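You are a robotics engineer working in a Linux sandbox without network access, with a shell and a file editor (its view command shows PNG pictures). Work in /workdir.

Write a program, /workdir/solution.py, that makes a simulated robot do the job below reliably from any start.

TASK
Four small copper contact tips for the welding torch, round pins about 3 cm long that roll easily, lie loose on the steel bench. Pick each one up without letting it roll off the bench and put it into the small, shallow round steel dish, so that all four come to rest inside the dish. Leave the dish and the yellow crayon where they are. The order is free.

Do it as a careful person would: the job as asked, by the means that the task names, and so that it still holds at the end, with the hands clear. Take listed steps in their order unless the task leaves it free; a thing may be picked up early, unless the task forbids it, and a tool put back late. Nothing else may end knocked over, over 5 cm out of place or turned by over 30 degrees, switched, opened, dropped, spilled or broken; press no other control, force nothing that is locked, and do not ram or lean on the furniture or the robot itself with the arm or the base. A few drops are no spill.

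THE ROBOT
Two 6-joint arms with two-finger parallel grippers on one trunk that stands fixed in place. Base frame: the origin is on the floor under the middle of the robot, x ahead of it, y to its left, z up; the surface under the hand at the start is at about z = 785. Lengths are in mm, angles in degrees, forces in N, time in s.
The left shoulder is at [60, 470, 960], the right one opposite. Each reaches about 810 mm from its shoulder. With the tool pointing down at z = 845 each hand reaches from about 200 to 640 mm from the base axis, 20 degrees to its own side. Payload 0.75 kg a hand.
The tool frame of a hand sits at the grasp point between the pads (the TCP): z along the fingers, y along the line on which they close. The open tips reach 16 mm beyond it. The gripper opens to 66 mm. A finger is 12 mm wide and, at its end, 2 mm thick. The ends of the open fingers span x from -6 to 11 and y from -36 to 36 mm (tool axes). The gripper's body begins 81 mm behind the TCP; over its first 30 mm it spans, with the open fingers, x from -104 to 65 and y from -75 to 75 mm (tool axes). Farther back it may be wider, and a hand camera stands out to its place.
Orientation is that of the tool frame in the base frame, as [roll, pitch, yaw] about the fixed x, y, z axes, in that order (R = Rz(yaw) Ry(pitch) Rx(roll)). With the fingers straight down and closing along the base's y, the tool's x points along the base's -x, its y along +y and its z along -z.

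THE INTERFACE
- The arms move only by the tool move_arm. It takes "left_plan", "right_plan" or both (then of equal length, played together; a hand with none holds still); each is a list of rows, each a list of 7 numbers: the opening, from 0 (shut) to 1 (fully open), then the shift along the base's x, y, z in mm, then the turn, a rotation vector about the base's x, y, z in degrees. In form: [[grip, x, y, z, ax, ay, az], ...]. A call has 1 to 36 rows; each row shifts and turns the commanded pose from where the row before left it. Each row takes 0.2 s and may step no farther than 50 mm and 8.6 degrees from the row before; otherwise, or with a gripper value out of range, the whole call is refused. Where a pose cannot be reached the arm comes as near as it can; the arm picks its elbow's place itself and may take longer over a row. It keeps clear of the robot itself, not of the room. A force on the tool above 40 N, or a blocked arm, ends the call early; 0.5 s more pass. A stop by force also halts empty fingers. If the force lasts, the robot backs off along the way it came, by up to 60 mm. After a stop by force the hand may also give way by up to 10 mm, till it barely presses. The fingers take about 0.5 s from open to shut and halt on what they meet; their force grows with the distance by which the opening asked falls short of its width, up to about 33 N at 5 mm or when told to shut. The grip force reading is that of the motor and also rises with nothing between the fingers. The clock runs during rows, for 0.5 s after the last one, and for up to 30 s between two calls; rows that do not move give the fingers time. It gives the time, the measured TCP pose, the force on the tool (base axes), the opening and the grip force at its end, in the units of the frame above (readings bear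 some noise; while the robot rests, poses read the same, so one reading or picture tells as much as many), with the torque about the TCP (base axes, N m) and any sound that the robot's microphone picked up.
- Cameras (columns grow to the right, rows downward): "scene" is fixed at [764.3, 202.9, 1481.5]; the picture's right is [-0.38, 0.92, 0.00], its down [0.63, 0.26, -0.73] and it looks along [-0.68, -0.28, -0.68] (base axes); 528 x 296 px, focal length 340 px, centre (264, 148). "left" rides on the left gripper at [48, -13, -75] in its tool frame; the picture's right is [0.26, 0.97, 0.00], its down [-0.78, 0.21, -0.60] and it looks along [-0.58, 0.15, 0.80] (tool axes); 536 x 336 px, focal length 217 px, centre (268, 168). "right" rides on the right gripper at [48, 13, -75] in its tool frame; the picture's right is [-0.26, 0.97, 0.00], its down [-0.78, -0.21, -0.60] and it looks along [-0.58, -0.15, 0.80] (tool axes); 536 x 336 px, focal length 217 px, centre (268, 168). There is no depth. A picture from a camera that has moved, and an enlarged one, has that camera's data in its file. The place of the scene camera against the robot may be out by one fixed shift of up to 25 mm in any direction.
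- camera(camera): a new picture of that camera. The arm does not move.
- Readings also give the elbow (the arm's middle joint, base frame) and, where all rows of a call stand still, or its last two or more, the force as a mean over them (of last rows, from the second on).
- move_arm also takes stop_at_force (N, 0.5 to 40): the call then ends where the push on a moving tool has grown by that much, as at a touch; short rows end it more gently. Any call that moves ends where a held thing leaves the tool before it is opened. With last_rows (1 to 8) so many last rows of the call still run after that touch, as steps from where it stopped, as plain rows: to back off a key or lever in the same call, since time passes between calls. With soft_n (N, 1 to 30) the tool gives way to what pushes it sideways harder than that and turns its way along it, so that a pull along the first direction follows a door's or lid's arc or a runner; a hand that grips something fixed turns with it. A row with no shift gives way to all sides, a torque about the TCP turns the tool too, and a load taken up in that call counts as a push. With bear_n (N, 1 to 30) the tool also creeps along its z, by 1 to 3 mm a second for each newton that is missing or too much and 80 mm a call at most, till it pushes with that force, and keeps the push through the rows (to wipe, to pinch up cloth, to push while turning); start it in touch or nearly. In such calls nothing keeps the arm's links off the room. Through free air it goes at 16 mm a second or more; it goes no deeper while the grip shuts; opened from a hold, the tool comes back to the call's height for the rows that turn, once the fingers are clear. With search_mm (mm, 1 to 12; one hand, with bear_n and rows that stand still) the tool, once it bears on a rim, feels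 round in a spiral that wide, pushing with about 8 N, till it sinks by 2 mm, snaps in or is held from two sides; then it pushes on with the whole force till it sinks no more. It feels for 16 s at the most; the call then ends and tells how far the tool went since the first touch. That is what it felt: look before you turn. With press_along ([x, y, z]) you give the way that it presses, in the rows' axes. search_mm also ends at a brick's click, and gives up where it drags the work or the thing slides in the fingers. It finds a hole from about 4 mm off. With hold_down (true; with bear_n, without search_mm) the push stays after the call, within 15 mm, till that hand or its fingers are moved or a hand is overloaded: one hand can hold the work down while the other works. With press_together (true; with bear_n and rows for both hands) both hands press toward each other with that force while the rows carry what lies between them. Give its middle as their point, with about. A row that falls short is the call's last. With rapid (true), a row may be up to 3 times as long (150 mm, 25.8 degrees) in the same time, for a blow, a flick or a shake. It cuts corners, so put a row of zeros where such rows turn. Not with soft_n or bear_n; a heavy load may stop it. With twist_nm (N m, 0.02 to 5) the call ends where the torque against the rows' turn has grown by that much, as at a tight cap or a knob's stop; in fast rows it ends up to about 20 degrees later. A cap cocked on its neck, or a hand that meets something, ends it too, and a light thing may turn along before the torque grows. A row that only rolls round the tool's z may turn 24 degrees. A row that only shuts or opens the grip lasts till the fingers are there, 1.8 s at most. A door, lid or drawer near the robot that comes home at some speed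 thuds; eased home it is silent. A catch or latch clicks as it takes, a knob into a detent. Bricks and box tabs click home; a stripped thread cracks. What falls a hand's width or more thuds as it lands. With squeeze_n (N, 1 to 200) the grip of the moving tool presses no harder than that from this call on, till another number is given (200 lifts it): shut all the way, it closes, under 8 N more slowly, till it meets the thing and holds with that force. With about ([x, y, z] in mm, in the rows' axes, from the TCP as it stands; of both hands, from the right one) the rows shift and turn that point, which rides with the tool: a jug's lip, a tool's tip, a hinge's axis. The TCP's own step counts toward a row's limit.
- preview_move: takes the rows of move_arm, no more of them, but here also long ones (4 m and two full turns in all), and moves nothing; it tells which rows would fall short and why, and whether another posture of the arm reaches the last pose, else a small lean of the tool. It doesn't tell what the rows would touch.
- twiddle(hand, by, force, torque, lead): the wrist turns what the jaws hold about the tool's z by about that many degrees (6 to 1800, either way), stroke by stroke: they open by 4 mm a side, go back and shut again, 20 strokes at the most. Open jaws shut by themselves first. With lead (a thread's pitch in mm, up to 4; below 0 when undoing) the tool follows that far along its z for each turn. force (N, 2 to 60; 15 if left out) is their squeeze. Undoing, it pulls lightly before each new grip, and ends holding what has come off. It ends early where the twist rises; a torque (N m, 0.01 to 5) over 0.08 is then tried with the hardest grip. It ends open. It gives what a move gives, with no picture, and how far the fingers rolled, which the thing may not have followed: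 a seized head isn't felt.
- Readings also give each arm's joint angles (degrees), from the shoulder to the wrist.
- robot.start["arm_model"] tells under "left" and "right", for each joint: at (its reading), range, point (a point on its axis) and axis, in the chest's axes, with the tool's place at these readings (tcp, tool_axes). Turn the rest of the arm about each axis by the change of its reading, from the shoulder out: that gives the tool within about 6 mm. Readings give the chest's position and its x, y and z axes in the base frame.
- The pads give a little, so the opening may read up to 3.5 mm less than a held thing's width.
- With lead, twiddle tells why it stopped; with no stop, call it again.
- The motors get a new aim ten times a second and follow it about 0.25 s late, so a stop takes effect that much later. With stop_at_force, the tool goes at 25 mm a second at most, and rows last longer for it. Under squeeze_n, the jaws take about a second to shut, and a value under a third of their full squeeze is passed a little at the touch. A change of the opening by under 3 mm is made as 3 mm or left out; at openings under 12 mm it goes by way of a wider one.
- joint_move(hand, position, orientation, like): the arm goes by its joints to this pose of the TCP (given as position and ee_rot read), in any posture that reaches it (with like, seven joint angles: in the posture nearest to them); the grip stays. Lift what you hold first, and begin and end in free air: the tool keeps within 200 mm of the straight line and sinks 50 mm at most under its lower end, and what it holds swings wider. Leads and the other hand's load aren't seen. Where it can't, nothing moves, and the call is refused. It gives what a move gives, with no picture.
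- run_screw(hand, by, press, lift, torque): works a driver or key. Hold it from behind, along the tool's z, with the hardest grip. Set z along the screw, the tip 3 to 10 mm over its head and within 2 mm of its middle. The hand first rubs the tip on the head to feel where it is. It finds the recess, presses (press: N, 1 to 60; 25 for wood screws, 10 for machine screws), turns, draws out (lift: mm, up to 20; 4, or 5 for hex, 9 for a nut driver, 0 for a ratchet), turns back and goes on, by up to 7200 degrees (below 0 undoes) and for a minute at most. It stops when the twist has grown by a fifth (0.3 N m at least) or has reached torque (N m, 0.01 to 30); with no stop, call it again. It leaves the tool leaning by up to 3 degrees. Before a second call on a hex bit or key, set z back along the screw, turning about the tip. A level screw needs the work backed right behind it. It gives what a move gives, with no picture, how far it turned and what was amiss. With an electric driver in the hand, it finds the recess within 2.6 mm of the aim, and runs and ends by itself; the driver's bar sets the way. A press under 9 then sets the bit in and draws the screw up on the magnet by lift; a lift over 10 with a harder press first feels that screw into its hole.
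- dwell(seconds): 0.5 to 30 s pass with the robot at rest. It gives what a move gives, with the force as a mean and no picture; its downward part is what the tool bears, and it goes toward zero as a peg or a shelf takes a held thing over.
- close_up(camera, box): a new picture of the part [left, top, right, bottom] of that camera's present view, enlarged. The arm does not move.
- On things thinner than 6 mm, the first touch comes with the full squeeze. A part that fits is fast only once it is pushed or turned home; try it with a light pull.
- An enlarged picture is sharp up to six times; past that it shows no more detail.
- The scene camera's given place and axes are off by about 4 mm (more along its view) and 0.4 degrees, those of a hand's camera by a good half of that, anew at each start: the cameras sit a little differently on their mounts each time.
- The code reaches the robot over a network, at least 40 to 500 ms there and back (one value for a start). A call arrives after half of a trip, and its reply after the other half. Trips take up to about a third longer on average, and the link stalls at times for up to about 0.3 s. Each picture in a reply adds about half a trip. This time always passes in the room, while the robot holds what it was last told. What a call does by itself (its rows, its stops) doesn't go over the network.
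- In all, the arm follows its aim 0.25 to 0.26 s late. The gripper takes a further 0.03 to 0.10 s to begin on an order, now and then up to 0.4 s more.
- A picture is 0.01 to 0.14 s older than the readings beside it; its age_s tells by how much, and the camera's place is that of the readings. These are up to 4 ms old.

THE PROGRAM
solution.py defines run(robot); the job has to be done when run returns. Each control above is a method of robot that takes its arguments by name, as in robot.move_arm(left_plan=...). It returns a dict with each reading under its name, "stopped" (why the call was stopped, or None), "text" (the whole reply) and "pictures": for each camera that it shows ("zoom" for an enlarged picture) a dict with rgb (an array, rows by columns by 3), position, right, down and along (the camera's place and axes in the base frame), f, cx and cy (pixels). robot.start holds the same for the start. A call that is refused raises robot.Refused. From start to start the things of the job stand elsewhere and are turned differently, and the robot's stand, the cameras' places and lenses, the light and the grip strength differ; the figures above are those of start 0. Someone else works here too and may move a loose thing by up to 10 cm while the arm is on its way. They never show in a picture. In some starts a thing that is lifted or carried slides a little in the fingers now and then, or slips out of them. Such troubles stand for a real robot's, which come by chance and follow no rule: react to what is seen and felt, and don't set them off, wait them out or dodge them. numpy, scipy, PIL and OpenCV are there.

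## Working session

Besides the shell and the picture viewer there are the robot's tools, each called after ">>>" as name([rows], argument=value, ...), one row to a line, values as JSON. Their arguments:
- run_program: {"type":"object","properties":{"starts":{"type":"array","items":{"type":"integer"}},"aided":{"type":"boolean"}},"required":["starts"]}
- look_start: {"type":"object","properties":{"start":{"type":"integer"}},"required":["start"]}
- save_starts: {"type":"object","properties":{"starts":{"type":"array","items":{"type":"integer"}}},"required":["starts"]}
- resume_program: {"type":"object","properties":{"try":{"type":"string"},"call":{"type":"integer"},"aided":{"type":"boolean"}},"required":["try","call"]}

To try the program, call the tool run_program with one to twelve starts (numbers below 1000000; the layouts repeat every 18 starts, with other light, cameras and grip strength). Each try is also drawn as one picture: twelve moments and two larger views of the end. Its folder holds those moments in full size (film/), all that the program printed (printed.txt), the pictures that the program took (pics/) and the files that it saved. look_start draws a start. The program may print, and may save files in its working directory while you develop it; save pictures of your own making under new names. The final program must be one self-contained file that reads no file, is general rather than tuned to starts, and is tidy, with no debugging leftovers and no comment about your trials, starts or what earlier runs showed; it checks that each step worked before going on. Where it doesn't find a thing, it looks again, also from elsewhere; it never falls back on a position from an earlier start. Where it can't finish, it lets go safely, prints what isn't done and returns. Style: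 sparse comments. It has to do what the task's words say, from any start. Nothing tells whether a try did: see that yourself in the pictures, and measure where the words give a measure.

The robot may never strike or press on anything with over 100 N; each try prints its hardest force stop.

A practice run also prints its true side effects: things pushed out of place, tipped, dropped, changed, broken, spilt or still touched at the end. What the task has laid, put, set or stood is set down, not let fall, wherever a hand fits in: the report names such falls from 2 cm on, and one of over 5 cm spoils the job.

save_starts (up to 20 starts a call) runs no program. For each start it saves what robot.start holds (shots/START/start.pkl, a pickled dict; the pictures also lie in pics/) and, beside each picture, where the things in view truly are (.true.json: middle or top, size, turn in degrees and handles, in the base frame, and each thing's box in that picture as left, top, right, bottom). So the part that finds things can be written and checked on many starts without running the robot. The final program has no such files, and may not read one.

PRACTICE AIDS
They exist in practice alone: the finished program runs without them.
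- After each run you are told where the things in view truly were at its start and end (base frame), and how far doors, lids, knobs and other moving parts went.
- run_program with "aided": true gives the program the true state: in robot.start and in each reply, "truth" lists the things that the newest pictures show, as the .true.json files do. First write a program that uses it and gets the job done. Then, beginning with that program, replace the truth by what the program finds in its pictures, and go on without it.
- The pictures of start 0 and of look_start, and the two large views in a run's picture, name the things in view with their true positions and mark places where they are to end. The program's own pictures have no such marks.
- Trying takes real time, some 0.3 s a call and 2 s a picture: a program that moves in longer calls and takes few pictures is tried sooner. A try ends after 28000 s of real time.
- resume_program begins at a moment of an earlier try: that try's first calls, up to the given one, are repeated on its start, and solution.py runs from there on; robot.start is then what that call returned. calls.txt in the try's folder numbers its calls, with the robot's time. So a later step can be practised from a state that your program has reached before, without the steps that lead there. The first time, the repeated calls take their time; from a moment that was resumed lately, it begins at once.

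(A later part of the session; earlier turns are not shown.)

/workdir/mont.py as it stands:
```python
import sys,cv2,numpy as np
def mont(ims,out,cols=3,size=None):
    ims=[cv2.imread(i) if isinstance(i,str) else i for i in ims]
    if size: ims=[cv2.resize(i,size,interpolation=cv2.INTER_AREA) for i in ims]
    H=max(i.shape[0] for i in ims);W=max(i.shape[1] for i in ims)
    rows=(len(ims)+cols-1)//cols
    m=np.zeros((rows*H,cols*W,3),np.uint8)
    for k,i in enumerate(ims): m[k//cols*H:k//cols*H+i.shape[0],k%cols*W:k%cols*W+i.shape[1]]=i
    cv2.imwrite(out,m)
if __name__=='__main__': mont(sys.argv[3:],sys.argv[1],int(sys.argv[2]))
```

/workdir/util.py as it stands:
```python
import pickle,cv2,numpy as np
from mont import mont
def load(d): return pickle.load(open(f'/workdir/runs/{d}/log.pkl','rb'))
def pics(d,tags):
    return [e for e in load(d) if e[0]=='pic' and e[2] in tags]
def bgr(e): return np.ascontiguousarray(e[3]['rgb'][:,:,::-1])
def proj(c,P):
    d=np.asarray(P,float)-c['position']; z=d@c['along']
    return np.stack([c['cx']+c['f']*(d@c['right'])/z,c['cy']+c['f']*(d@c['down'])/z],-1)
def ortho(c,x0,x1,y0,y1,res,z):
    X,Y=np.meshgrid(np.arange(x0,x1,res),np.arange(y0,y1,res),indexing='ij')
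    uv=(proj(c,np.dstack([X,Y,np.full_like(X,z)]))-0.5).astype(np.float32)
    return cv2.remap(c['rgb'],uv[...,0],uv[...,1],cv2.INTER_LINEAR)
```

>>> run_program(starts=[4,6,9,13,16,17], aided=true)

```text
start 4: the program ran to its end; ended at 121 s after 104 calls; force stops 0; side effects: none; picture: runs/005_start4/film.png
truly, at the start (base frame, mm): contact tip middle [373.0, 163.0, 788.0], turned -117.0 degrees; tip dish middle [449.0, 24.0, 806.0], turned 142.0 degrees; contact tip middle [406.0, 312.0, 788.0], turned 158.0 degrees; contact tip middle [479.0, -111.0, 788.0], turned -30.0 degrees; contact tip middle [337.0, -133.0, 788.0], turned -170.0 degrees; fillet base plate middle [620.0, -100.0, 787.0], turned -90.0 degrees; angle bracket middle [637.0, -100.0, 804.0], turned -90.0 degrees; yellow marking crayon middle [445.0, 340.0, 790.0], turned -90.0 degrees; channel offcut middle [660.0, 29.0, 810.0], turned -90.0 degrees
truly, at the end (base frame, mm): contact tip middle [461.0, 33.0, 802.0], turned -119.0 degrees; tip dish middle [448.0, 25.0, 806.0], turned 143.0 degrees; contact tip middle [425.0, 40.0, 802.0], turned 162.0 degrees; contact tip middle [427.0, 20.0, 802.0], turned -31.0 degrees; contact tip middle [465.0, 17.0, 802.0], turned -167.0 degrees; yellow marking crayon middle [445.0, 340.0, 790.0], turned -90.0 degrees
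truly, parts that move: near clamp arm turns from 0 (shut) to 85 (open) degrees: 1.3 at the start, 1.3 to 1.3 on the way, 1.3 at the end; near clamp handle turns from 0 (shut) to 60 (open) degrees: -0 at the start, -0 to -0 on the way, -0 at the end

start 6: the program ran to its end; ended at 102 s after 102 calls; force stops 0; side effects: none; picture: runs/005_start6/film.png
truly, at the start (base frame, mm): contact tip middle [319.0, 96.0, 788.0], turned -87.0 degrees; tip dish middle [333.0, -40.0, 806.0], turned -142.0 degrees; contact tip middle [393.0, 201.0, 788.0], turned 24.0 degrees; contact tip middle [388.0, -173.0, 788.0], turned -8.0 degrees; contact tip middle [360.0, -380.0, 788.0], turned 53.0 degrees; yellow marking crayon middle [395.0, 290.0, 790.0], turned -90.0 degrees; channel offcut middle [610.0, 56.0, 810.0], turned -92.0 degrees; channel offcut middle [610.0, -21.0, 810.0], turned -90.0 degrees; fillet base plate middle [570.0, -150.0, 787.0], turned -90.0 degrees; angle bracket middle [587.0, -150.0, 804.0], turned -90.0 degrees
truly, at the end (base frame, mm): contact tip middle [346.0, -23.0, 802.0], turned -88.0 degrees; tip dish middle [333.0, -40.0, 806.0], turned -142.0 degrees; contact tip middle [310.0, -33.0, 802.0], turned 23.0 degrees; contact tip middle [309.0, -55.0, 802.0], turned -4.0 degrees; contact tip middle [357.0, -380.0, 788.0], turned 57.0 degrees; yellow marking crayon middle [395.0, 290.0, 790.0], turned -90.0 degrees
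truly, parts that move: near clamp arm turns from 0 (shut) to 85 (open) degrees: 1.3 at the start, 1.3 to 1.3 on the way, 1.3 at the end; first ram pusher slides from 0 (shut) to 25 (open) mm: 21.7 at the start, 21.7 to 21.7 on the way, 21.7 at the end; near clamp handle turns from 0 (shut) to 60 (open) degrees: -0 at the start, -0 to -0 on the way, -0 at the end
LOST 0

start 9: the program ran to its end; ended at 100 s after 102 calls; force stops 1, the hardest at 40 N; side effects: none; picture: runs/005_start9/film.png
truly, at the start (base frame, mm): contact tip middle [366.0, 62.0, 788.0], turned 121.0 degrees; tip dish middle [318.0, -71.0, 806.0], turned 68.0 degrees; contact tip middle [262.0, 206.0, 788.0], turned -171.0 degrees; contact tip middle [439.0, -204.0, 788.0], turned 23.0 degrees; contact tip middle [378.0, -215.0, 788.0], turned -84.0 degrees; yellow marking crayon middle [395.0, 240.0, 790.0], turned -90.0 degrees; butt joint plate middle [564.0, 240.0, 787.0], turned -90.0 degrees; channel offcut middle [610.0, 6.0, 810.0], turned -92.0 degrees; butt joint plate middle [616.0, 240.0, 787.0], turned -90.0 degrees; channel offcut middle [610.0, -71.0, 810.0], turned -90.0 degrees; angle bracket middle [587.0, -200.0, 804.0], turned -90.0 degrees
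truly, at the end (base frame, mm): contact tip middle [416.0, 131.0, 788.0], turned -91.0 degrees; tip dish middle [318.0, -70.0, 806.0], turned 68.0 degrees; contact tip middle [295.0, -54.0, 802.0], turned -170.0 degrees; contact tip middle [299.0, -92.0, 802.0], turned 25.0 degrees; contact tip middle [330.0, -80.0, 802.0], turned -86.0 degrees
truly, parts that move: near clamp arm turns from 0 (shut) to 85 (open) degrees: 1.3 at the start, 1.3 to 1.3 on the way, 1.3 at the end
LOST 2

start 13: the program ran to its end; ended at 96 s after 102 calls; force stops 0; side effects: none; picture: runs/005_start13/film.png
truly, at the start (base frame, mm): contact tip middle [494.0, 142.0, 788.0], turned 6.0 degrees; tip dish middle [402.0, 14.0, 806.0], turned 81.0 degrees; contact tip middle [287.0, 108.0, 788.0], turned 43.0 degrees; contact tip middle [313.0, -112.0, 788.0], turned -119.0 degrees; contact tip middle [448.0, -170.0, 788.0], turned 66.0 degrees; yellow marking crayon middle [395.0, 340.0, 790.0], turned -90.0 degrees; angle bracket middle [587.0, -100.0, 804.0], turned -90.0 degrees; fillet base plate middle [570.0, -100.0, 787.0], turned -90.0 degrees; channel offcut middle [610.0, 106.0, 810.0], turned -92.0 degrees; channel offcut middle [610.0, 29.0, 810.0], turned -90.0 degrees; butt joint plate middle [564.0, 340.0, 787.0], turned -90.0 degrees; butt joint plate middle [616.0, 340.0, 787.0], turned -90.0 degrees; near frame rail middle [745.0, -58.0, 869.0], turned -90.0 degrees
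truly, at the end (base frame, mm): contact tip middle [381.0, 31.0, 802.0], turned 3.0 degrees; tip dish middle [402.0, 13.0, 806.0], turned 81.0 degrees; contact tip middle [413.0, 23.0, 802.0], turned 40.0 degrees; contact tip middle [313.0, -113.0, 788.0], turned -118.0 degrees; contact tip middle [419.0, -3.0, 802.0], turned 67.0 degrees; yellow marking crayon middle [395.0, 340.0, 790.0], turned -90.0 degrees
truly, parts that move: near clamp arm turns from 0 (shut) to 85 (open) degrees: 1.3 at the start, 1.3 to 1.3 on the way, 1.3 at the end; near clamp handle turns from 0 (shut) to 60 (open) degrees: -0 at the start, -0 to -0 on the way, -0 at the end
LOST 1

start 16: the program ran to its end; ended at 143 s after 100 calls; force stops 0; side effects: none; picture: runs/005_start16/film.png
truly, at the start (base frame, mm): contact tip middle [363.0, 135.0, 788.0], turned 120.0 degrees; tip dish middle [317.0, -18.0, 806.0], turned -37.0 degrees; contact tip middle [271.0, 300.0, 788.0], turned 17.0 degrees; contact tip middle [324.0, -153.0, 788.0], turned 58.0 degrees; contact tip middle [328.0, -316.0, 788.0], turned -146.0 degrees; yellow marking crayon middle [395.0, 290.0, 790.0], turned -90.0 degrees; channel offcut middle [610.0, 56.0, 810.0], turned -92.0 degrees; butt joint plate middle [564.0, 290.0, 787.0], turned -90.0 degrees; channel offcut middle [610.0, -21.0, 810.0], turned -90.0 degrees; angle bracket middle [587.0, -150.0, 804.0], turned -90.0 degrees; fillet base plate middle [570.0, -150.0, 787.0], turned -90.0 degrees; butt joint plate middle [616.0, 290.0, 787.0], turned -90.0 degrees
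truly, at the end (base frame, mm): contact tip middle [336.0, 2.0, 802.0], turned 126.0 degrees; tip dish middle [317.0, -18.0, 806.0], turned -37.0 degrees; contact tip middle [294.0, -4.0, 802.0], turned 17.0 degrees; contact tip middle [321.0, -12.0, 802.0], turned -116.0 degrees; contact tip middle [328.0, -33.0, 802.0], turned -137.0 degrees; yellow marking crayon middle [395.0, 290.0, 790.0], turned -90.0 degrees
LOST 1

start 17: the program ran to its end; ended at 125 s after 111 calls; force stops 1, the hardest at 44 N; side effects: none; picture: runs/005_start17/film.png
truly, at the start (base frame, mm): contact tip middle [437.0, 19.0, 788.0], turned 22.0 degrees; tip dish middle [308.0, -17.0, 806.0], turned -146.0 degrees; contact tip middle [266.0, 143.0, 788.0], turned 165.0 degrees; contact tip middle [325.0, -208.0, 788.0], turned 114.0 degrees; contact tip middle [338.0, -430.0, 788.0], turned 43.0 degrees; angle bracket middle [587.0, -200.0, 804.0], turned -90.0 degrees; fillet base plate middle [570.0, -200.0, 787.0], turned -90.0 degrees; channel offcut middle [610.0, 6.0, 810.0], turned -92.0 degrees; channel offcut middle [610.0, -71.0, 810.0], turned -90.0 degrees; butt joint plate middle [564.0, 240.0, 787.0], turned -90.0 degrees
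truly, at the end (base frame, mm): contact tip middle [318.0, -8.0, 802.0], turned 23.0 degrees; tip dish middle [308.0, -17.0, 806.0], turned -146.0 degrees; contact tip middle [286.0, -3.0, 802.0], turned 167.0 degrees; contact tip middle [291.0, -28.0, 802.0], turned 141.0 degrees; contact tip middle [336.0, -429.0, 788.0], turned 45.0 degrees; yellow marking crayon middle [395.0, 240.0, 790.0], turned -90.0 degrees
truly, parts that move: near clamp arm turns from 0 (shut) to 85 (open) degrees: 1.3 at the start, 1.3 to 1.3 on the way, 1.3 at the end
LOST 0
```

```bash
cd /workdir; cat > summ.py <<'EOF'
from util import *
import sys
for d in sys.argv[1:]:
    print('==',d); line=''
    for e in load(d):
        if e[0]=='move':
            h,tag,r=e[1],e[2],e[5]; z=r[h+'_position'][2]; F=r[h+'_contact_force'][2]; g=r[h+'_finger_gap']
            if tag=='high': print(line); line=h[0]+' '
            if tag in('lower','bear','inch','bear2'): line+=f'{tag[0]+tag[-1]}{z-800:.1f}/{F:.0f} '
            if tag in('shut','lift','open'): line+=f'{tag}{z-800:.1f}/{F:.0f} g{g} '
            if r['stopped']: line+='['+tag+':'+r['stopped'].split(':')[1][:36]+'] '
        if e[0]=='pic' and e[2]=='held':
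            p=np.array(e[5][e[1]+'_position'])
            t=min([t for t in e[4] if t['name']=='contact tip'],key=lambda t:np.linalg.norm(t['centre']-p),default=None)
            if t: line+=f"tilt{t['tilt']} dz{t['centre'][2]-p[2]:.0f} | "
    print(line)
EOF
python3 summ.py 005_start{4,6,9,13,16,17}; python3 -c "
from util import *
ims=[]
for i in [4,6,9,13,16,17]:
    ims+=[bgr(e)[20:300,130:410] for e in pics(f'005_start{i}',['touch','held'])]
mont(ims,'pics/a.png',8,(190,190))
"
```

```text
== 005_start4

r lr10.6/4 br6.0/5 br4.4/5 shut3.0/8 g6.5 lift69.4/-9 g6.5 tilt2 dz-14 | b216.9/4 b217.0/6 open16.8/2 g17.7 
r lr9.0/3 br3.2/4 br1.2/5 shut0.8/6 g6.5 lift57.9/-8 g6.5 tilt1 dz-12 | b216.6/5 b214.5/5 open15.9/2 g18.4 
l lr10.3/5 ih7.4/6 ih6.5/6 ih4.3/6 ih2.0/8 ih1.9/13 ih1.9/15 shut1.9/15 g7.1 lift63.8/-8 g6.8 tilt2 dz-14 | b216.9/6 b216.8/6 open17.5/6 g17.7 
l lr10.2/5 ih8.2/6 ih6.6/6 ih3.4/5 ih2.2/6 ih1.1/11 ih1.0/15 ih0.9/21 shut1.2/21 g5.8 lift63.4/-9 g5.8 tilt28 dz-11 | b217.0/8 b216.8/8 open16.9/10 g17.7 
== 005_start6

r lr10.5/6 br7.4/6 br5.4/6 shut4.7/5 g6.2 lift34.1/0 g0.6 [lift: the held thing left the tool; the c] tilt0 dz-46 | open24.3/5 g17.6 
r lr10.5/7 br5.8/6 br4.3/6 shut3.1/8 g6.4 lift68.0/-8 g5.9 tilt32 dz-16 | b218.8/6 b218.5/9 open16.2/4 g17.9 
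l lr10.1/6 ih7.8/7 ih5.9/6 ih3.6/6 ih1.8/7 ih0.5/8 ih0.5/11 ih0.5/14 shut-0.1/14 g6.7 lift57.7/-9 g6.7 tilt2 dz-12 | b216.7/6 b213.8/6 open14.0/-1 g17.6 
l lr9.9/6 ih7.1/6 ih5.8/6 ih4.1/6 ih1.6/6 ih1.2/10 ih1.1/15 shut0.7/13 g6.7 lift61.3/-10 g6.7 tilt1 dz-11 | b217.6/6 b213.7/6 open13.7/-0 g17.6 
== 005_start9

r lr10.2/6 br6.1/6 br4.7/6 shut2.7/3 g6.5 lift70.1/-9 g6.5 tilt1 dz-14 | b219.3/6 b217.9/8 open17.9/0 g18.5 
r lr12.1/6 br6.9/6 br4.2/6 shut3.6/5 g6.5 lift65.2/-8 g6.5 tilt3 dz-14 | b219.5/8 b219.4/9 open18.9/1 g18.5 
l lr11.4/5 ih9.3/5 ih7.6/5 ih5.9/6 ih3.6/5 ih2.0/8 ih2.0/10 ih1.9/12 shut1.8/9 g6.2 lift58.5/1 g0.0 [lift: the held thing left the tool; the c] tilt120 dz-70 | open20.5/2 g17.9 
l lr10.6/6 ih7.7/6 ih6.2/7 ih3.6/6 ih2.1/7 ih1.6/11 ih1.6/19 shut1.4/-0 g17.4 [shut: the force on the tool passed its li] lift77.1/-10 g6.5 tilt1 dz-12 | b216.7/7 b216.7/8 open17.2/8 g18.2 
== 005_start13

r lr10.7/5 br5.0/6 br3.0/6 shut2.0/8 g6.8 lift62.8/-10 g6.8 tilt3 dz-14 | b217.1/6 b217.0/8 open17.3/-0 g17.9 
r lr11.6/6 br8.0/6 br5.1/6 shut7.6/2 g0.0 [shut: the held thing left the tool; the c] lift77.8/-9 g0.0 tilt0 dz-90 | open24.5/-2 g18.0 
l lr11.0/6 ih8.4/6 ih6.5/6 ih5.0/6 ih2.8/6 ih2.7/12 ih2.6/15 shut2.4/8 g6.6 lift63.6/-8 g6.6 tilt4 dz-14 | b216.9/7 b216.8/8 open16.7/7 g17.3 
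l lr6.6/4 ih4.6/4 ih3.5/5 ih3.3/6 ih3.2/6 ih2.4/9 ih2.3/12 ih2.2/15 shut2.0/10 g6.5 lift52.9/-9 g6.5 tilt3 dz-13 | b219.5/5 b216.8/6 open17.0/6 g18.0 
== 005_start16

r lr10.0/6 br6.3/7 br4.8/7 shut3.1/4 g6.9 lift76.8/-10 g6.9 tilt4 dz-15 | b217.0/6 b216.8/7 open15.0/5 g17.8 
r lr10.8/6 br6.5/6 br4.5/6 shut3.4/7 g6.3 lift70.2/-8 g6.3 tilt9 dz-13 | [in: the held thing left the tool; the c] open32.3/4 g18.2 
l lr9.2/4 ih6.9/5 ih6.0/5 ih3.3/5 ih2.7/10 ih2.6/12 shut2.5/9 g6.6 lift62.6/-9 g6.6 tilt3 dz-14 | b223.9/7 b223.9/7 open24.4/3 g17.5 
l lr10.4/6 ih8.3/7 ih6.5/7 ih4.6/7 ih2.3/6 ih1.8/15 ih1.7/23 shut1.7/20 g6.3 lift71.0/-11 g6.3 tilt8 dz-12 | b218.6/9 b218.6/8 open18.5/1 g17.8 
== 005_start17

r lr10.3/7 br7.2/8 br5.8/7 shut5.1/10 g5.8 lift36.2/2 g0.5 [lift: the held thing left the tool; the c] tilt0 dz-48 | open23.9/0 g17.6 
r lr10.0/6 br6.2/6 br5.1/7 shut4.6/7 g6.5 lift71.8/-10 g6.5 tilt3 dz-16 | b219.5/7 b219.4/9 open19.1/1 g18.5 
l lr21.8/3 ih20.2/4 ih18.1/4 ih17.9/3 ih17.8/5 ih14.3/5 ih13.7/4 ih11.4/5 ih8.7/5 ih8.3/5 ih7.4/6 ih5.1/6 ih2.8/4 ih0.7/5 ih0.2/8 ih0.2/10 shut-0.1/10 g6.8 lift49.8/-8 g6.8 tilt2 dz-11 | b224.3/6 b220.8/5 open20.6/0 g17.8 
l lr11.5/6 ih9.6/6 ih6.9/6 ih4.8/6 ih2.7/7 ih0.5/5 ih0.1/12 ih0.1/18 shut0.2/-1 g7.6 [shut: the force on the tool passed its li] lift74.7/-10 g5.8 tilt28 dz-11 | b218.9/6 b217.0/5 open16.3/-1 g17.8 
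```

View /workdir/pics/a.png

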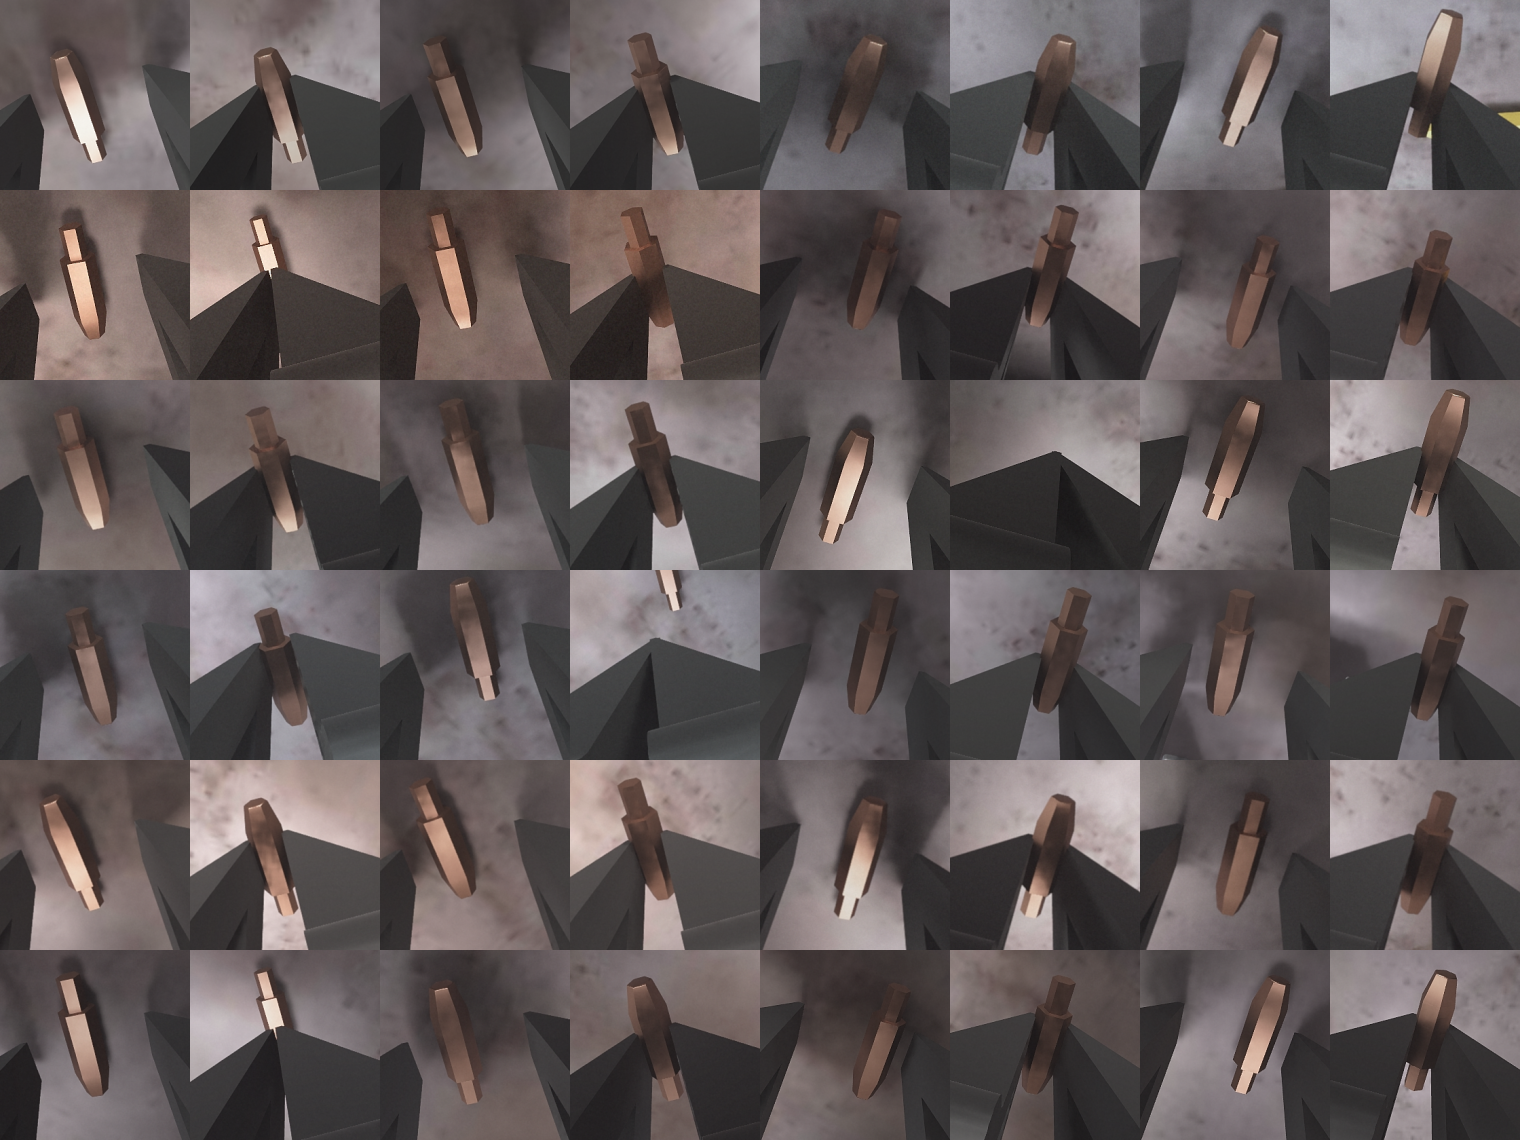

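```bash
cd /workdir; cat > kin.py <<'EOF'
from util import *
from scipy.spatial.transform import Rotation as Rot
from scipy.optimize import least_squares
IDX=[0,1,3,4,5,6]
def fk(m,q):
    R=np.eye(3);t=np.zeros(3)
    for j in IDX:
        Q=Rot.from_rotvec(np.array(m['axis'][j])*(q[j]-m['at'][j]),degrees=True).as_matrix();p=np.array(m['point'][j])
        t=t+R@(p-Q@p);R=R@Q
    return R@m['tcp']+t+[0,0,960],R@np.array(m['tool_axes']).T
def ik(m,p,R,q0):
    def f(x):
        q=np.zeros(7);q[IDX]=x;a,B=fk(m,q)
        return np.r_[a-p,200*Rot.from_matrix(B@R.T).as_rotvec()]
    q=np.zeros(7);q[IDX]=least_squares(f,np.array(q0)[IDX]).x;return q
if __name__=='__main__':
  np.set_printoptions(precision=1,suppress=True,linewidth=200)
  L=load('005_start13');s=L[0][1]
  for h in ['left']:
    m=s['arm_model'][h];cp=np.array(s[h+'_position']);cR=Rot.from_euler('xyz',s[h+'_ee_rot'],degrees=True).as_matrix();qp=np.array(s[h+'_joint angles'])
    for e in L:
        if e[0]=='move' and e[1]==h:
            r=e[5];cp=cp+e[3];cR=Rot.from_rotvec(e[4],degrees=True).as_matrix()@cR
            q=np.array(r[h+'_joint angles']);p=np.array(r[h+'_position'])
            qc=ik(m,cp,cR,q)
            print(f'{e[2]:6}','dq',(q-qp)[IDX],'q-qc',(q-qc)[IDX],'p-cp',p-cp,'fk',np.linalg.norm(fk(m,q)[0]-p).round(1));qp=q
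            if 'bear' in e[2] or r['stopped']: break
  L=load('003_start0');s=load('005_start13')[0][1];s=L[0][1]
  for h in ['right']:
    m=s['arm_model'][h];cp=np.array(s[h+'_position']);cR=Rot.from_euler('xyz',s[h+'_ee_rot'],degrees=True).as_matrix();qp=np.array(s[h+'_joint angles'])
    for e in L:
        if e[0]=='move' and e[1]==h:
            r=e[5];cp=cp+e[3];cR=Rot.from_rotvec(e[4],degrees=True).as_matrix()@cR
            q=np.array(r[h+'_joint angles']);p=np.array(r[h+'_position'])
            qc=ik(m,cp,cR,q)
            print(f'{e[2]:6}','dq',(q-qp)[IDX],'q-qc',(q-qc)[IDX],'p-cp',p-cp,'fk',np.linalg.norm(fk(m,q)[0]-p).round(1));qp=q
            if 'bear' in e[2] or r['stopped']: break
EOF
python3 kin.py
```

```text
park   dq [-13.4 -44.8  42.5   0.4   1.2 -13.2] q-qc [-0.6  0.4 -1.5  0.4  0.7 -0.5] p-cp [ 3.  -1.1  5.9] fk 0.5
high   dq [ 19.1  41.5 -15.5  -0.6 -24.7  62. ] q-qc [-0.1 -1.3  1.2 -0.4  0.5 -0. ] p-cp [-2.2  7.5  3.2] fk 0.5
mid    dq [ -0.4   6.4   3.1  -0.1 -11.2  -0.3] q-qc [ 0.1 -1.4  0.4 -0.7  0.7  0.4] p-cp [-0.   2.6  8.9] fk 0.3
low    dq [ 0.   3.6  2.7  0.  -5.5  0.1] q-qc [ 0.3 -1.4  0.6 -1.1  0.3  0.8] p-cp [-0.8  2.   7.5] fk 0.2
lower  dq [-0.3  2.1  0.3  0.5 -2.  -0.7] q-qc [ 0.3 -1.2  0.4 -1.   0.7  0.7] p-cp [-0.6  2.1  7.5] fk 0.2
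inch   dq [ 0.   0.3  0.   0.1 -0.3  0. ] q-qc [ 0.3 -1.2  0.4 -0.9  0.7  0.7] p-cp [-0.3  2.1  6.9] fk 0.7
inch   dq [-0.1  0.3  0.   0.  -0.4 -0.1] q-qc [ 0.2 -1.1  0.3 -0.9  0.6  0.6] p-cp [0.2 2.2 7. ] fk 0.5
inch   dq [ 0.   0.1  0.1  0.  -0.3  0. ] q-qc [ 0.2 -1.2  0.4 -0.9  0.6  0.6] p-cp [0.1 1.9 7.5] fk 0.4
inch   dq [ 0.   0.3  0.   0.  -0.3  0. ] q-qc [ 0.2 -1.2  0.3 -0.9  0.6  0.6] p-cp [0.3 1.7 7.3] fk 0.3
inch   dq [ 0.   0.   0.1  0.  -0.1  0. ] q-qc [ 0.2 -1.4  0.4 -0.9  0.8  0.6] p-cp [0.5 1.5 9.2] fk 0.5
inch   dq [ 0.   0.   0.   0.  -0.1  0. ] q-qc [ 0.2 -1.7  0.3 -0.9  1.   0.6] p-cp [ 0.7  1.4 11.1] fk 0.4
shut   dq [-0.1  0.   0.   0.1 -1.3  0.3] q-qc [ 0.1 -1.7  0.3 -0.8 -0.3  0.9] p-cp [ 3.4 -1.7 10.9] fk 0.5
lift   dq [-0.1 -6.4 -3.   0.  13.1  0. ] q-qc [-0.   1.   1.3 -0.7 -0.2  0.6] p-cp [ -3.1   8.2 -12.9] fk 0.3
over   dq [ -5.9  24.9 -48.1   0.   17.8  -6.1] q-qc [ 0.1 -2.   4.  -0.4 -2.   0.6] p-cp [-3.4  5.8 -1.2] fk 0.5
in     dq [ 0.   3.6  0.1 -0.2 -2.3 -0.4] q-qc [ 0.2 -1.8  2.6 -0.3 -1.3  0.3] p-cp [-2.5  2.8  4. ] fk 0.7
in     dq [-0.1  1.5  1.7  0.  -2.7  0. ] q-qc [ 0.1 -1.3  1.8 -0.2 -1.   0.1] p-cp [-1.9  1.1  3.4] fk 0.3
bear2  dq [ 0.   0.4  0.4  0.  -1.   0. ] q-qc [ 0.1 -0.9  2.2 -0.2 -2.   0.1] p-cp [-1.7  0.9 -3.1] fk 0.3
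park   dq [ -0.2 -29.6  28.3   0.    0.3  -0.2] q-qc [ 0.1  0.6 -1.3 -0.   0.3 -0. ] p-cp [3.  3.1 4.1] fk 0.3
high   dq [ -2.8  24.7   6.3  -0.6 -30.1  60.2] q-qc [ 0.8 -1.3  0.7 -0.9  1.   0.7] p-cp [-6.5 -2.7  4.6] fk 0.6
mid    dq [ -0.5   7.2   2.    0.4 -10.5   0.2] q-qc [ 0.8 -1.2 -0.3 -1.3  1.3  1.6] p-cp [-1.   0.3  8.7] fk 0.5
low    dq [ -0.1   6.3   4.5   0.6 -10.3  -1.1] q-qc [ 0.7 -1.5  0.3 -1.2  0.8  1.3] p-cp [-1.4  0.4  7.9] fk 0.5
touch  dq [ 0.   3.6  0.8 -0.2 -4.5  0.3] q-qc [ 0.7 -5.   0.1 -1.7  4.4  2. ] p-cp [-0.9  0.7 28.9] fk 0.5
```

```bash
cd /workdir; python3 -c "
from util import *
from scipy.spatial.transform import Rotation as Rot
# mean finger picture over starts, left camera and mirrored right camera
S=[pickle.load(open(f'shots/{i}/start.pkl','rb')) for i in range(18)]
a=np.median([s['pictures']['left']['rgb'] for s in S]+[s['pictures']['right']['rgb'][:,::-1] for s in S],0).astype(np.uint8)
E=[e for d in ['005_start4','005_start6','005_start9','005_start13','005_start16','005_start17'] for e in pics(d,['high'])]
print([e[5][e[1]+'_finger_gap'] for e in E])
b=np.median([e[3]['rgb'] if e[1]=='left' else e[3]['rgb'][:,::-1] for e in E],0).astype(np.uint8)
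out=[]
for im in (a,b):
    c=cv2.resize(im[80:200,140:400,::-1],None,fx=5,fy=5,interpolation=cv2.INTER_CUBIC)
    for u in range(140,400,20): cv2.line(c,((u-140)*5,0),((u-140)*5,600),(0,160,0),1); cv2.putText(c,str(u),((u-140)*5+2,12),0,.4,(0,255,255))
    for v in range(80,200,20): cv2.line(c,(0,(v-80)*5),(1300,(v-80)*5),(0,160,0),1); cv2.putText(c,str(v),(2,(v-80)*5+24),0,.4,(0,255,255))
    out.append(c)
mont(out,'pics/a.png',1)
s=S[0];R=Rot.from_euler('xyz',s['left_ee_rot'],degrees=True).as_matrix();c=s['pictures']['left']
print(R.T@(c['position']-s['left_position']),R.T@c['right'],R.T@c['down'],R.T@c['along'])
for g in (66,26):
  for y in (-g/2,g/2):
    print(g,y,[proj(c,s['left_position']+R@[x,y,z]).round(1) for x,z in((8,16),(-1,16),(-6,0))])
"
```

```text
[25.8, 25.5, 25.8, 25.8, 26.0, 25.8, 26.0, 25.8, 26.0, 26.5, 26.0, 26.0, 26.0, 25.8, 26.0, 25.7, 26.1, 25.7, 26.1, 25.7, 25.9, 25.6, 25.9, 25.7]
[ 47.32175591 -12.68794554 -74.73203768] [0.25518175 0.96686002 0.00099343] [-0.77664388  0.20559141 -0.59556926] [-0.57600881  0.15109731  0.80330417]
66 -33.0 [array([198.5, 103. ]), array([197.1, 122. ]), array([185.9, 150. ])]
66 33.0 [array([340.5, 138.1]), array([332.4, 153.6]), array([336.1, 182. ])]
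26 -13.0 [array([244.7, 114.4]), array([241. , 132.3]), array([234.9, 160.4])]
26 13.0 [array([300.5, 128.2]), array([294.1, 144.7]), array([293.9, 173. ])]
```

View /workdir/pics/a.png

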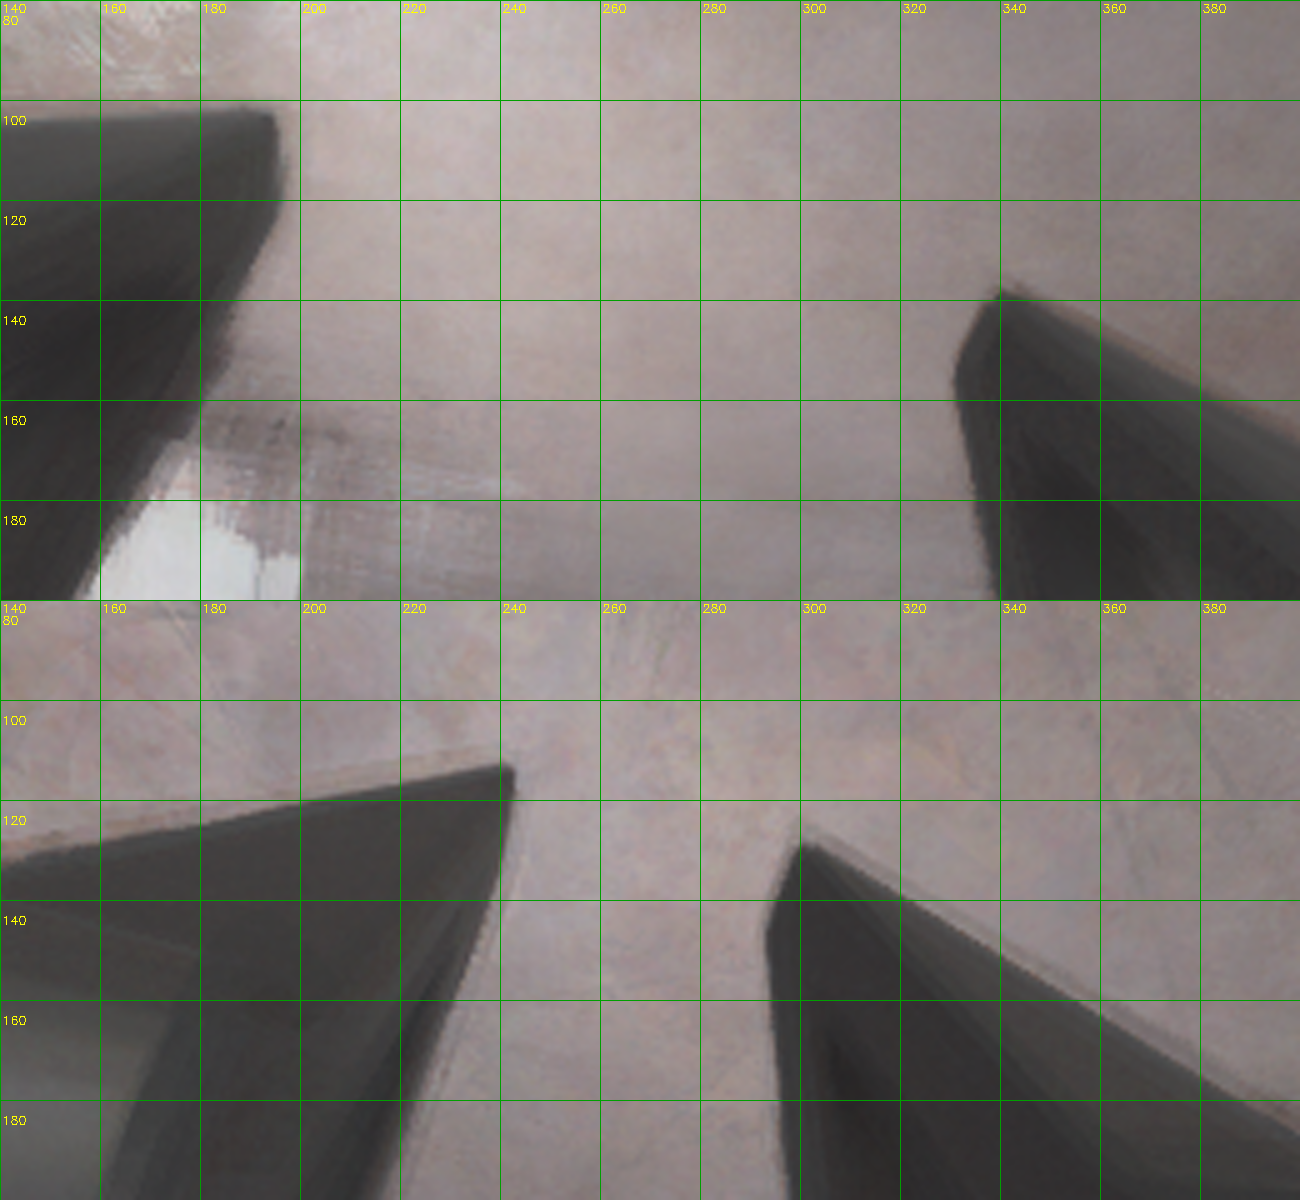

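```bash
cd /workdir; python3 - <<'EOF'
from util import *
from scipy.optimize import least_squares
c=dict(position=np.array([47.6,-12.75,-74.8]),right=np.array([.255,.967,0]),down=np.array([-.777,.205,-.595]),along=np.array([-.576,.152,.803]),f=217.1,cx=268,cy=168)
def fit(x0,dy,obs):
    def f(p):
        o=[]
        for g,s,q in obs:
            B=np.array([x0,s*(g/2+dy),16]);a=proj(c,B);b=proj(c,B+10*np.array([p[0],s*p[1],-1]));d=(b-a)/np.linalg.norm(b-a)
            o.append(d[0]*(q[1]-a[1])-d[1]*(q[0]-a[0]))
        return o
    r=least_squares(f,[.2,.3]);print(r.x,r.fun)
fit(8,2,[(66,-1,(140,104)),(66,1,(400,168.5)),(26,-1,(140,132.5)),(26,1,(400,185))])
fit(-1,.5,[(66,-1,(154,200)),(66,1,(339,200)),(26,-1,(216,200)),(26,1,(298.5,200))])
EOF
cat > vis.py <<'EOF'
import cv2
import numpy as np
from scipy.ndimage import map_coordinates, maximum_filter
from scipy.optimize import minimize
from scipy.spatial.transform import Rotation

BENCH = 785.0
UP = np.array([0.0, 0.0, 1.0])

PIN_RADIUS = 3.7
PIN_PROFILE = ([-14, -8.1, -7.9, 7, 14], [2.2, 2.2, 3.8, 3.8, 2.2])  # stem, body, nose
RIM_RADIUS, RIM_HEIGHT = 73.0, 41.0
FLOOR_RADIUS, FLOOR_HEIGHT = 59.0, 13.5
TIP = np.array([3.5, 0.0, 16.0])  # middle of the fingers' end edges, tool frame


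def heading(angle):
    return np.array([np.cos(angle), np.sin(angle)])


def at_height(xy, z):
    xy = np.asarray(xy, float)
    return np.concatenate([xy, np.full(xy.shape[:-1] + (1,), z)], axis=-1)


def circle(centre, radius, count=72):
    return np.asarray(centre) + radius * heading(np.arange(count) * 2 * np.pi / count).T


class View:
    """A picture with its camera; `hidden` marks pixels that show the robot's own fingers."""

    def __init__(self, picture, shift=(0, 0, 0)):
        self.rgb = np.asarray(picture["rgb"]).astype(np.float32)
        self.eye = np.asarray(picture["position"], float) + shift
        self.axes = np.array([picture["right"], picture["down"], picture["along"]], float)
        self.f = float(picture["f"])
        self.centre = np.array([picture["cx"], picture["cy"]], float)
        self.size = np.array(self.rgb.shape[1::-1])
        self.hidden = np.zeros(self.rgb.shape[:2], np.uint8)

    def project(self, points):
        local = (np.asarray(points, float) - self.eye) @ self.axes.T
        return self.centre + self.f * local[..., :2] / np.maximum(local[..., 2:], 1e-3)

    def locate(self, pixels, z):
        rays = at_height((np.asarray(pixels, float) - self.centre) / self.f, 1.0) @ self.axes
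        reach = (z - self.eye[2]) / np.minimum(rays[..., 2:], -0.05)
        return (self.eye + reach * rays)[..., :2]

    def box_around(self, point, zoom):
        span = self.size / zoom
        corner = np.clip(self.project(point) - span / 2, 0, self.size - span)
        return [int(round(v)) for v in (*corner, *(corner + span))]

    def hide(self, points):
        outline = np.clip(self.project(points), -1e4, 1e4).astype(np.int32)
        cv2.fillConvexPoly(self.hidden, cv2.convexHull(outline), 1)


class Plan:
    """Part of a view redrawn as seen from above, on the level plane z."""

    def __init__(self, view, low, high, z, step):
        corners = view.locate(view.size * [[0, 0], [1, 0], [0, 1], [1, 1]], z)
        self.low = np.maximum(low, corners.min(0))
        high = np.maximum(np.minimum(high, corners.max(0)), self.low + 40)
        self.step = step
        axes = [np.arange(a, b, step) for a, b in zip(self.low, high)]
        self.xy = np.dstack(np.meshgrid(*axes, indexing="ij"))
        pixels = np.clip(view.project(at_height(self.xy, z)) - 0.5, -9, 9999).astype(np.float32)
        middle = at_height(self.xy.mean((0, 1)), z)
        detail = step * view.f / np.linalg.norm(middle - view.eye)
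        source = cv2.GaussianBlur(view.rgb, (0, 0), max(0.5, 0.45 * detail))
        self.rgb = cv2.remap(source, pixels, None, cv2.INTER_LINEAR, borderMode=cv2.BORDER_REPLICATE)
        self.seen = cv2.remap(1 - view.hidden, pixels, None, cv2.INTER_NEAREST) > 0
        self.log = np.log(self.rgb + 8)

    def sample(self, image, xy):
        index = np.moveaxis((np.asarray(xy) - self.low) / self.step, -1, 0)
        return map_coordinates(image, index, order=1, cval=0.0)

    def excess(self, image, window=36):
        """The image less its local median, with unseen parts filled in from around them."""
        weight = self.seen.astype(np.float32)
        sigma = 8 / self.step
        fill = cv2.GaussianBlur(image * weight, (0, 0), sigma) / (cv2.GaussianBlur(weight, (0, 0), sigma) + 1e-6)
        image = np.where(self.seen, image, fill)
        low, span = image.min(), np.ptp(image) + 1e-6
        coded = ((image - low) * 255 / span + 0.5).astype(np.uint8)
        median = cv2.medianBlur(coded, int(window / self.step) | 1) * span / 255 + low
        return ((image - median) * self.seen).astype(np.float32)


class Pin:
    def __init__(self, xy, angle, score=0.0):
        self.xy, self.angle, self.score = np.array(xy, float), angle, score

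    def points(self):
        return self.xy + np.linspace(-12, 12, 7)[:, None] * heading(self.angle)


def pin_outline(xy, angle, scale, slant, margin):
    """Silhouette of a lying pin in a plan; slant is the line of sight's run per unit of height."""
    axis, side = heading(angle), heading(angle + np.pi / 2)
    s = np.linspace(-13, 13, 18)
    widen = np.hypot(1, slant @ side)
    r = np.interp(s, *PIN_PROFILE) * widen * scale + margin
    end = (14 + 2 * abs(slant @ axis)) * scale + margin
    across = np.linspace(-1.3, 1.3, 5) * widen
    u = np.r_[s * scale, s * scale, np.full(5, end), np.full(5, -end)]
    v = np.r_[r, -r, across, across]
    return xy + u[:, None] * axis + v[:, None] * side


def bar_kernel(angle, step):
    reach = int(20 / step)
    grid = np.dstack(np.mgrid[-reach:reach + 1, -reach:reach + 1]) * step
    u, v = abs(grid @ heading(angle)), abs(grid @ heading(angle + np.pi / 2))
    inner = (u < 12) & (v < 3.3)
    ring = (u < 19) & (v < 9) & ((u > 16) | (v > 5.5))
    return (inner / inner.sum() - ring / ring.sum()).astype(np.float32)


def find_pins(view, low, high, z, step=0.7, allowed=None):
    """Copper pins lying with their axes at height z, best first."""
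    plan = Plan(view, low, high, z, step)
    if allowed is not None:
        plan.seen &= allowed(plan.xy)
    if plan.seen.sum() * step ** 2 < 600:
        return []
    red, green, blue = np.moveaxis(plan.log, 2, 0)
    warm = plan.excess(red - blue)
    bright = plan.excess(np.log(plan.rgb.mean(2) + 8))
    yellow = plan.excess(green - blue) - 0.7 * np.maximum(warm, 0) > 0.1
    likeness = np.clip(np.maximum(warm, 0) / 0.3 + np.maximum(bright - 0.08, 0) / 0.3, 0, 1)
    likeness[cv2.dilate(yellow.astype(np.uint8), np.ones((3, 3))) > 0] = 0
    angles = np.arange(16) * np.pi / 16
    response = np.array([cv2.filter2D(likeness, -1, bar_kernel(a, step)) for a in angles])
    best = response.max(0)
    peaks = np.argwhere((best > 0.15) & (best == maximum_filter(best, int(5 / step) | 1)))
    pins = []
    for i, j in sorted(peaks, key=lambda p: -best[tuple(p)])[:14]:
        slant = (plan.xy[i, j] - view.eye[:2]) / (view.eye[2] - z)

        def band(image, p, margins):
            return np.mean([plan.sample(image, pin_outline(p[:2], p[2] / 14, 1 + p[3] / 14, slant, m))
                            for m in margins], axis=0)

        def cost(p):
            return (band(likeness, p, (0.9, 1.8)) - band(likeness, p, (-0.7, -1.5))).mean() + 0.01 * p[3] ** 2

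        fits = []
        for flip in (0, np.pi):
            start = np.r_[plan.xy[i, j], 14 * (angles[response[:, i, j].argmax()] + flip), 0]
            simplex = start + np.r_[np.zeros((1, 4)), 1.2 * np.eye(4)]
            fits.append(minimize(cost, start, method="Nelder-Mead",
                                 options=dict(initial_simplex=simplex, xatol=0.1, fatol=0.003, maxfev=120)))
        fit = min(fits, key=lambda r: r.fun)
        p = fit.x
        pin = Pin(p[:2], p[2] / 14, -fit.fun)
        pin.copper = np.percentile(band(warm, p, (-0.7, -1.5)) - band(warm, p, (1.8, 2.8)), 70)
        pin.visible = band(plan.seen.astype(np.float32), p, (1.0,)).mean()
        inner = pin_outline(p[:2], p[2] / 14, 1 + p[3] / 14, slant, -1.1)
        outer = pin_outline(p[:2], p[2] / 14, 1 + p[3] / 14, slant, 1.3)
        jump = np.array([plan.sample(plan.log[..., k], inner) - plan.sample(plan.log[..., k], outer) for k in range(3)])
        pin.edge = np.percentile(np.hypot(jump.mean(0), 2 * (jump[0] - jump[2])), 25)
        pin.hue = np.median(plan.sample(red - blue, inner))
        pin.scale = 1 + p[3] / 14
        pins.append(pin)
    kept = []
    for pin in sorted(pins, key=lambda p: -p.score):
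        if all(overlap(pin, other) < 0.3 for other in kept):
            kept.append(pin)
    return kept


def overlap(pin, other):
    gaps = np.linalg.norm(pin.points()[:, None] - other.points(), axis=2).min(1)
    return np.mean(gaps < 5)


def finger_corners(gap, side):
    """Corners of one finger's tapering end, tool frame: the two at its tip, then those 30 mm up."""
    y = gap / 2
    corners = np.array([[8, y + 2, 16], [8, y + 0.5, 16], [-1, y + 0.5, 16],
                        [15, y + 17, -14], [-10, y + 0.5, -14]])
    return corners * [1, side, 1]
EOF
```

```text
[0.23405655 0.3982658 ] [ 1.06820913  0.55743784 -0.13506631  0.09928925]
[-0.46519352  0.12331088] [ 1.57134498  1.47514766 -1.01578012  0.17847641]
```

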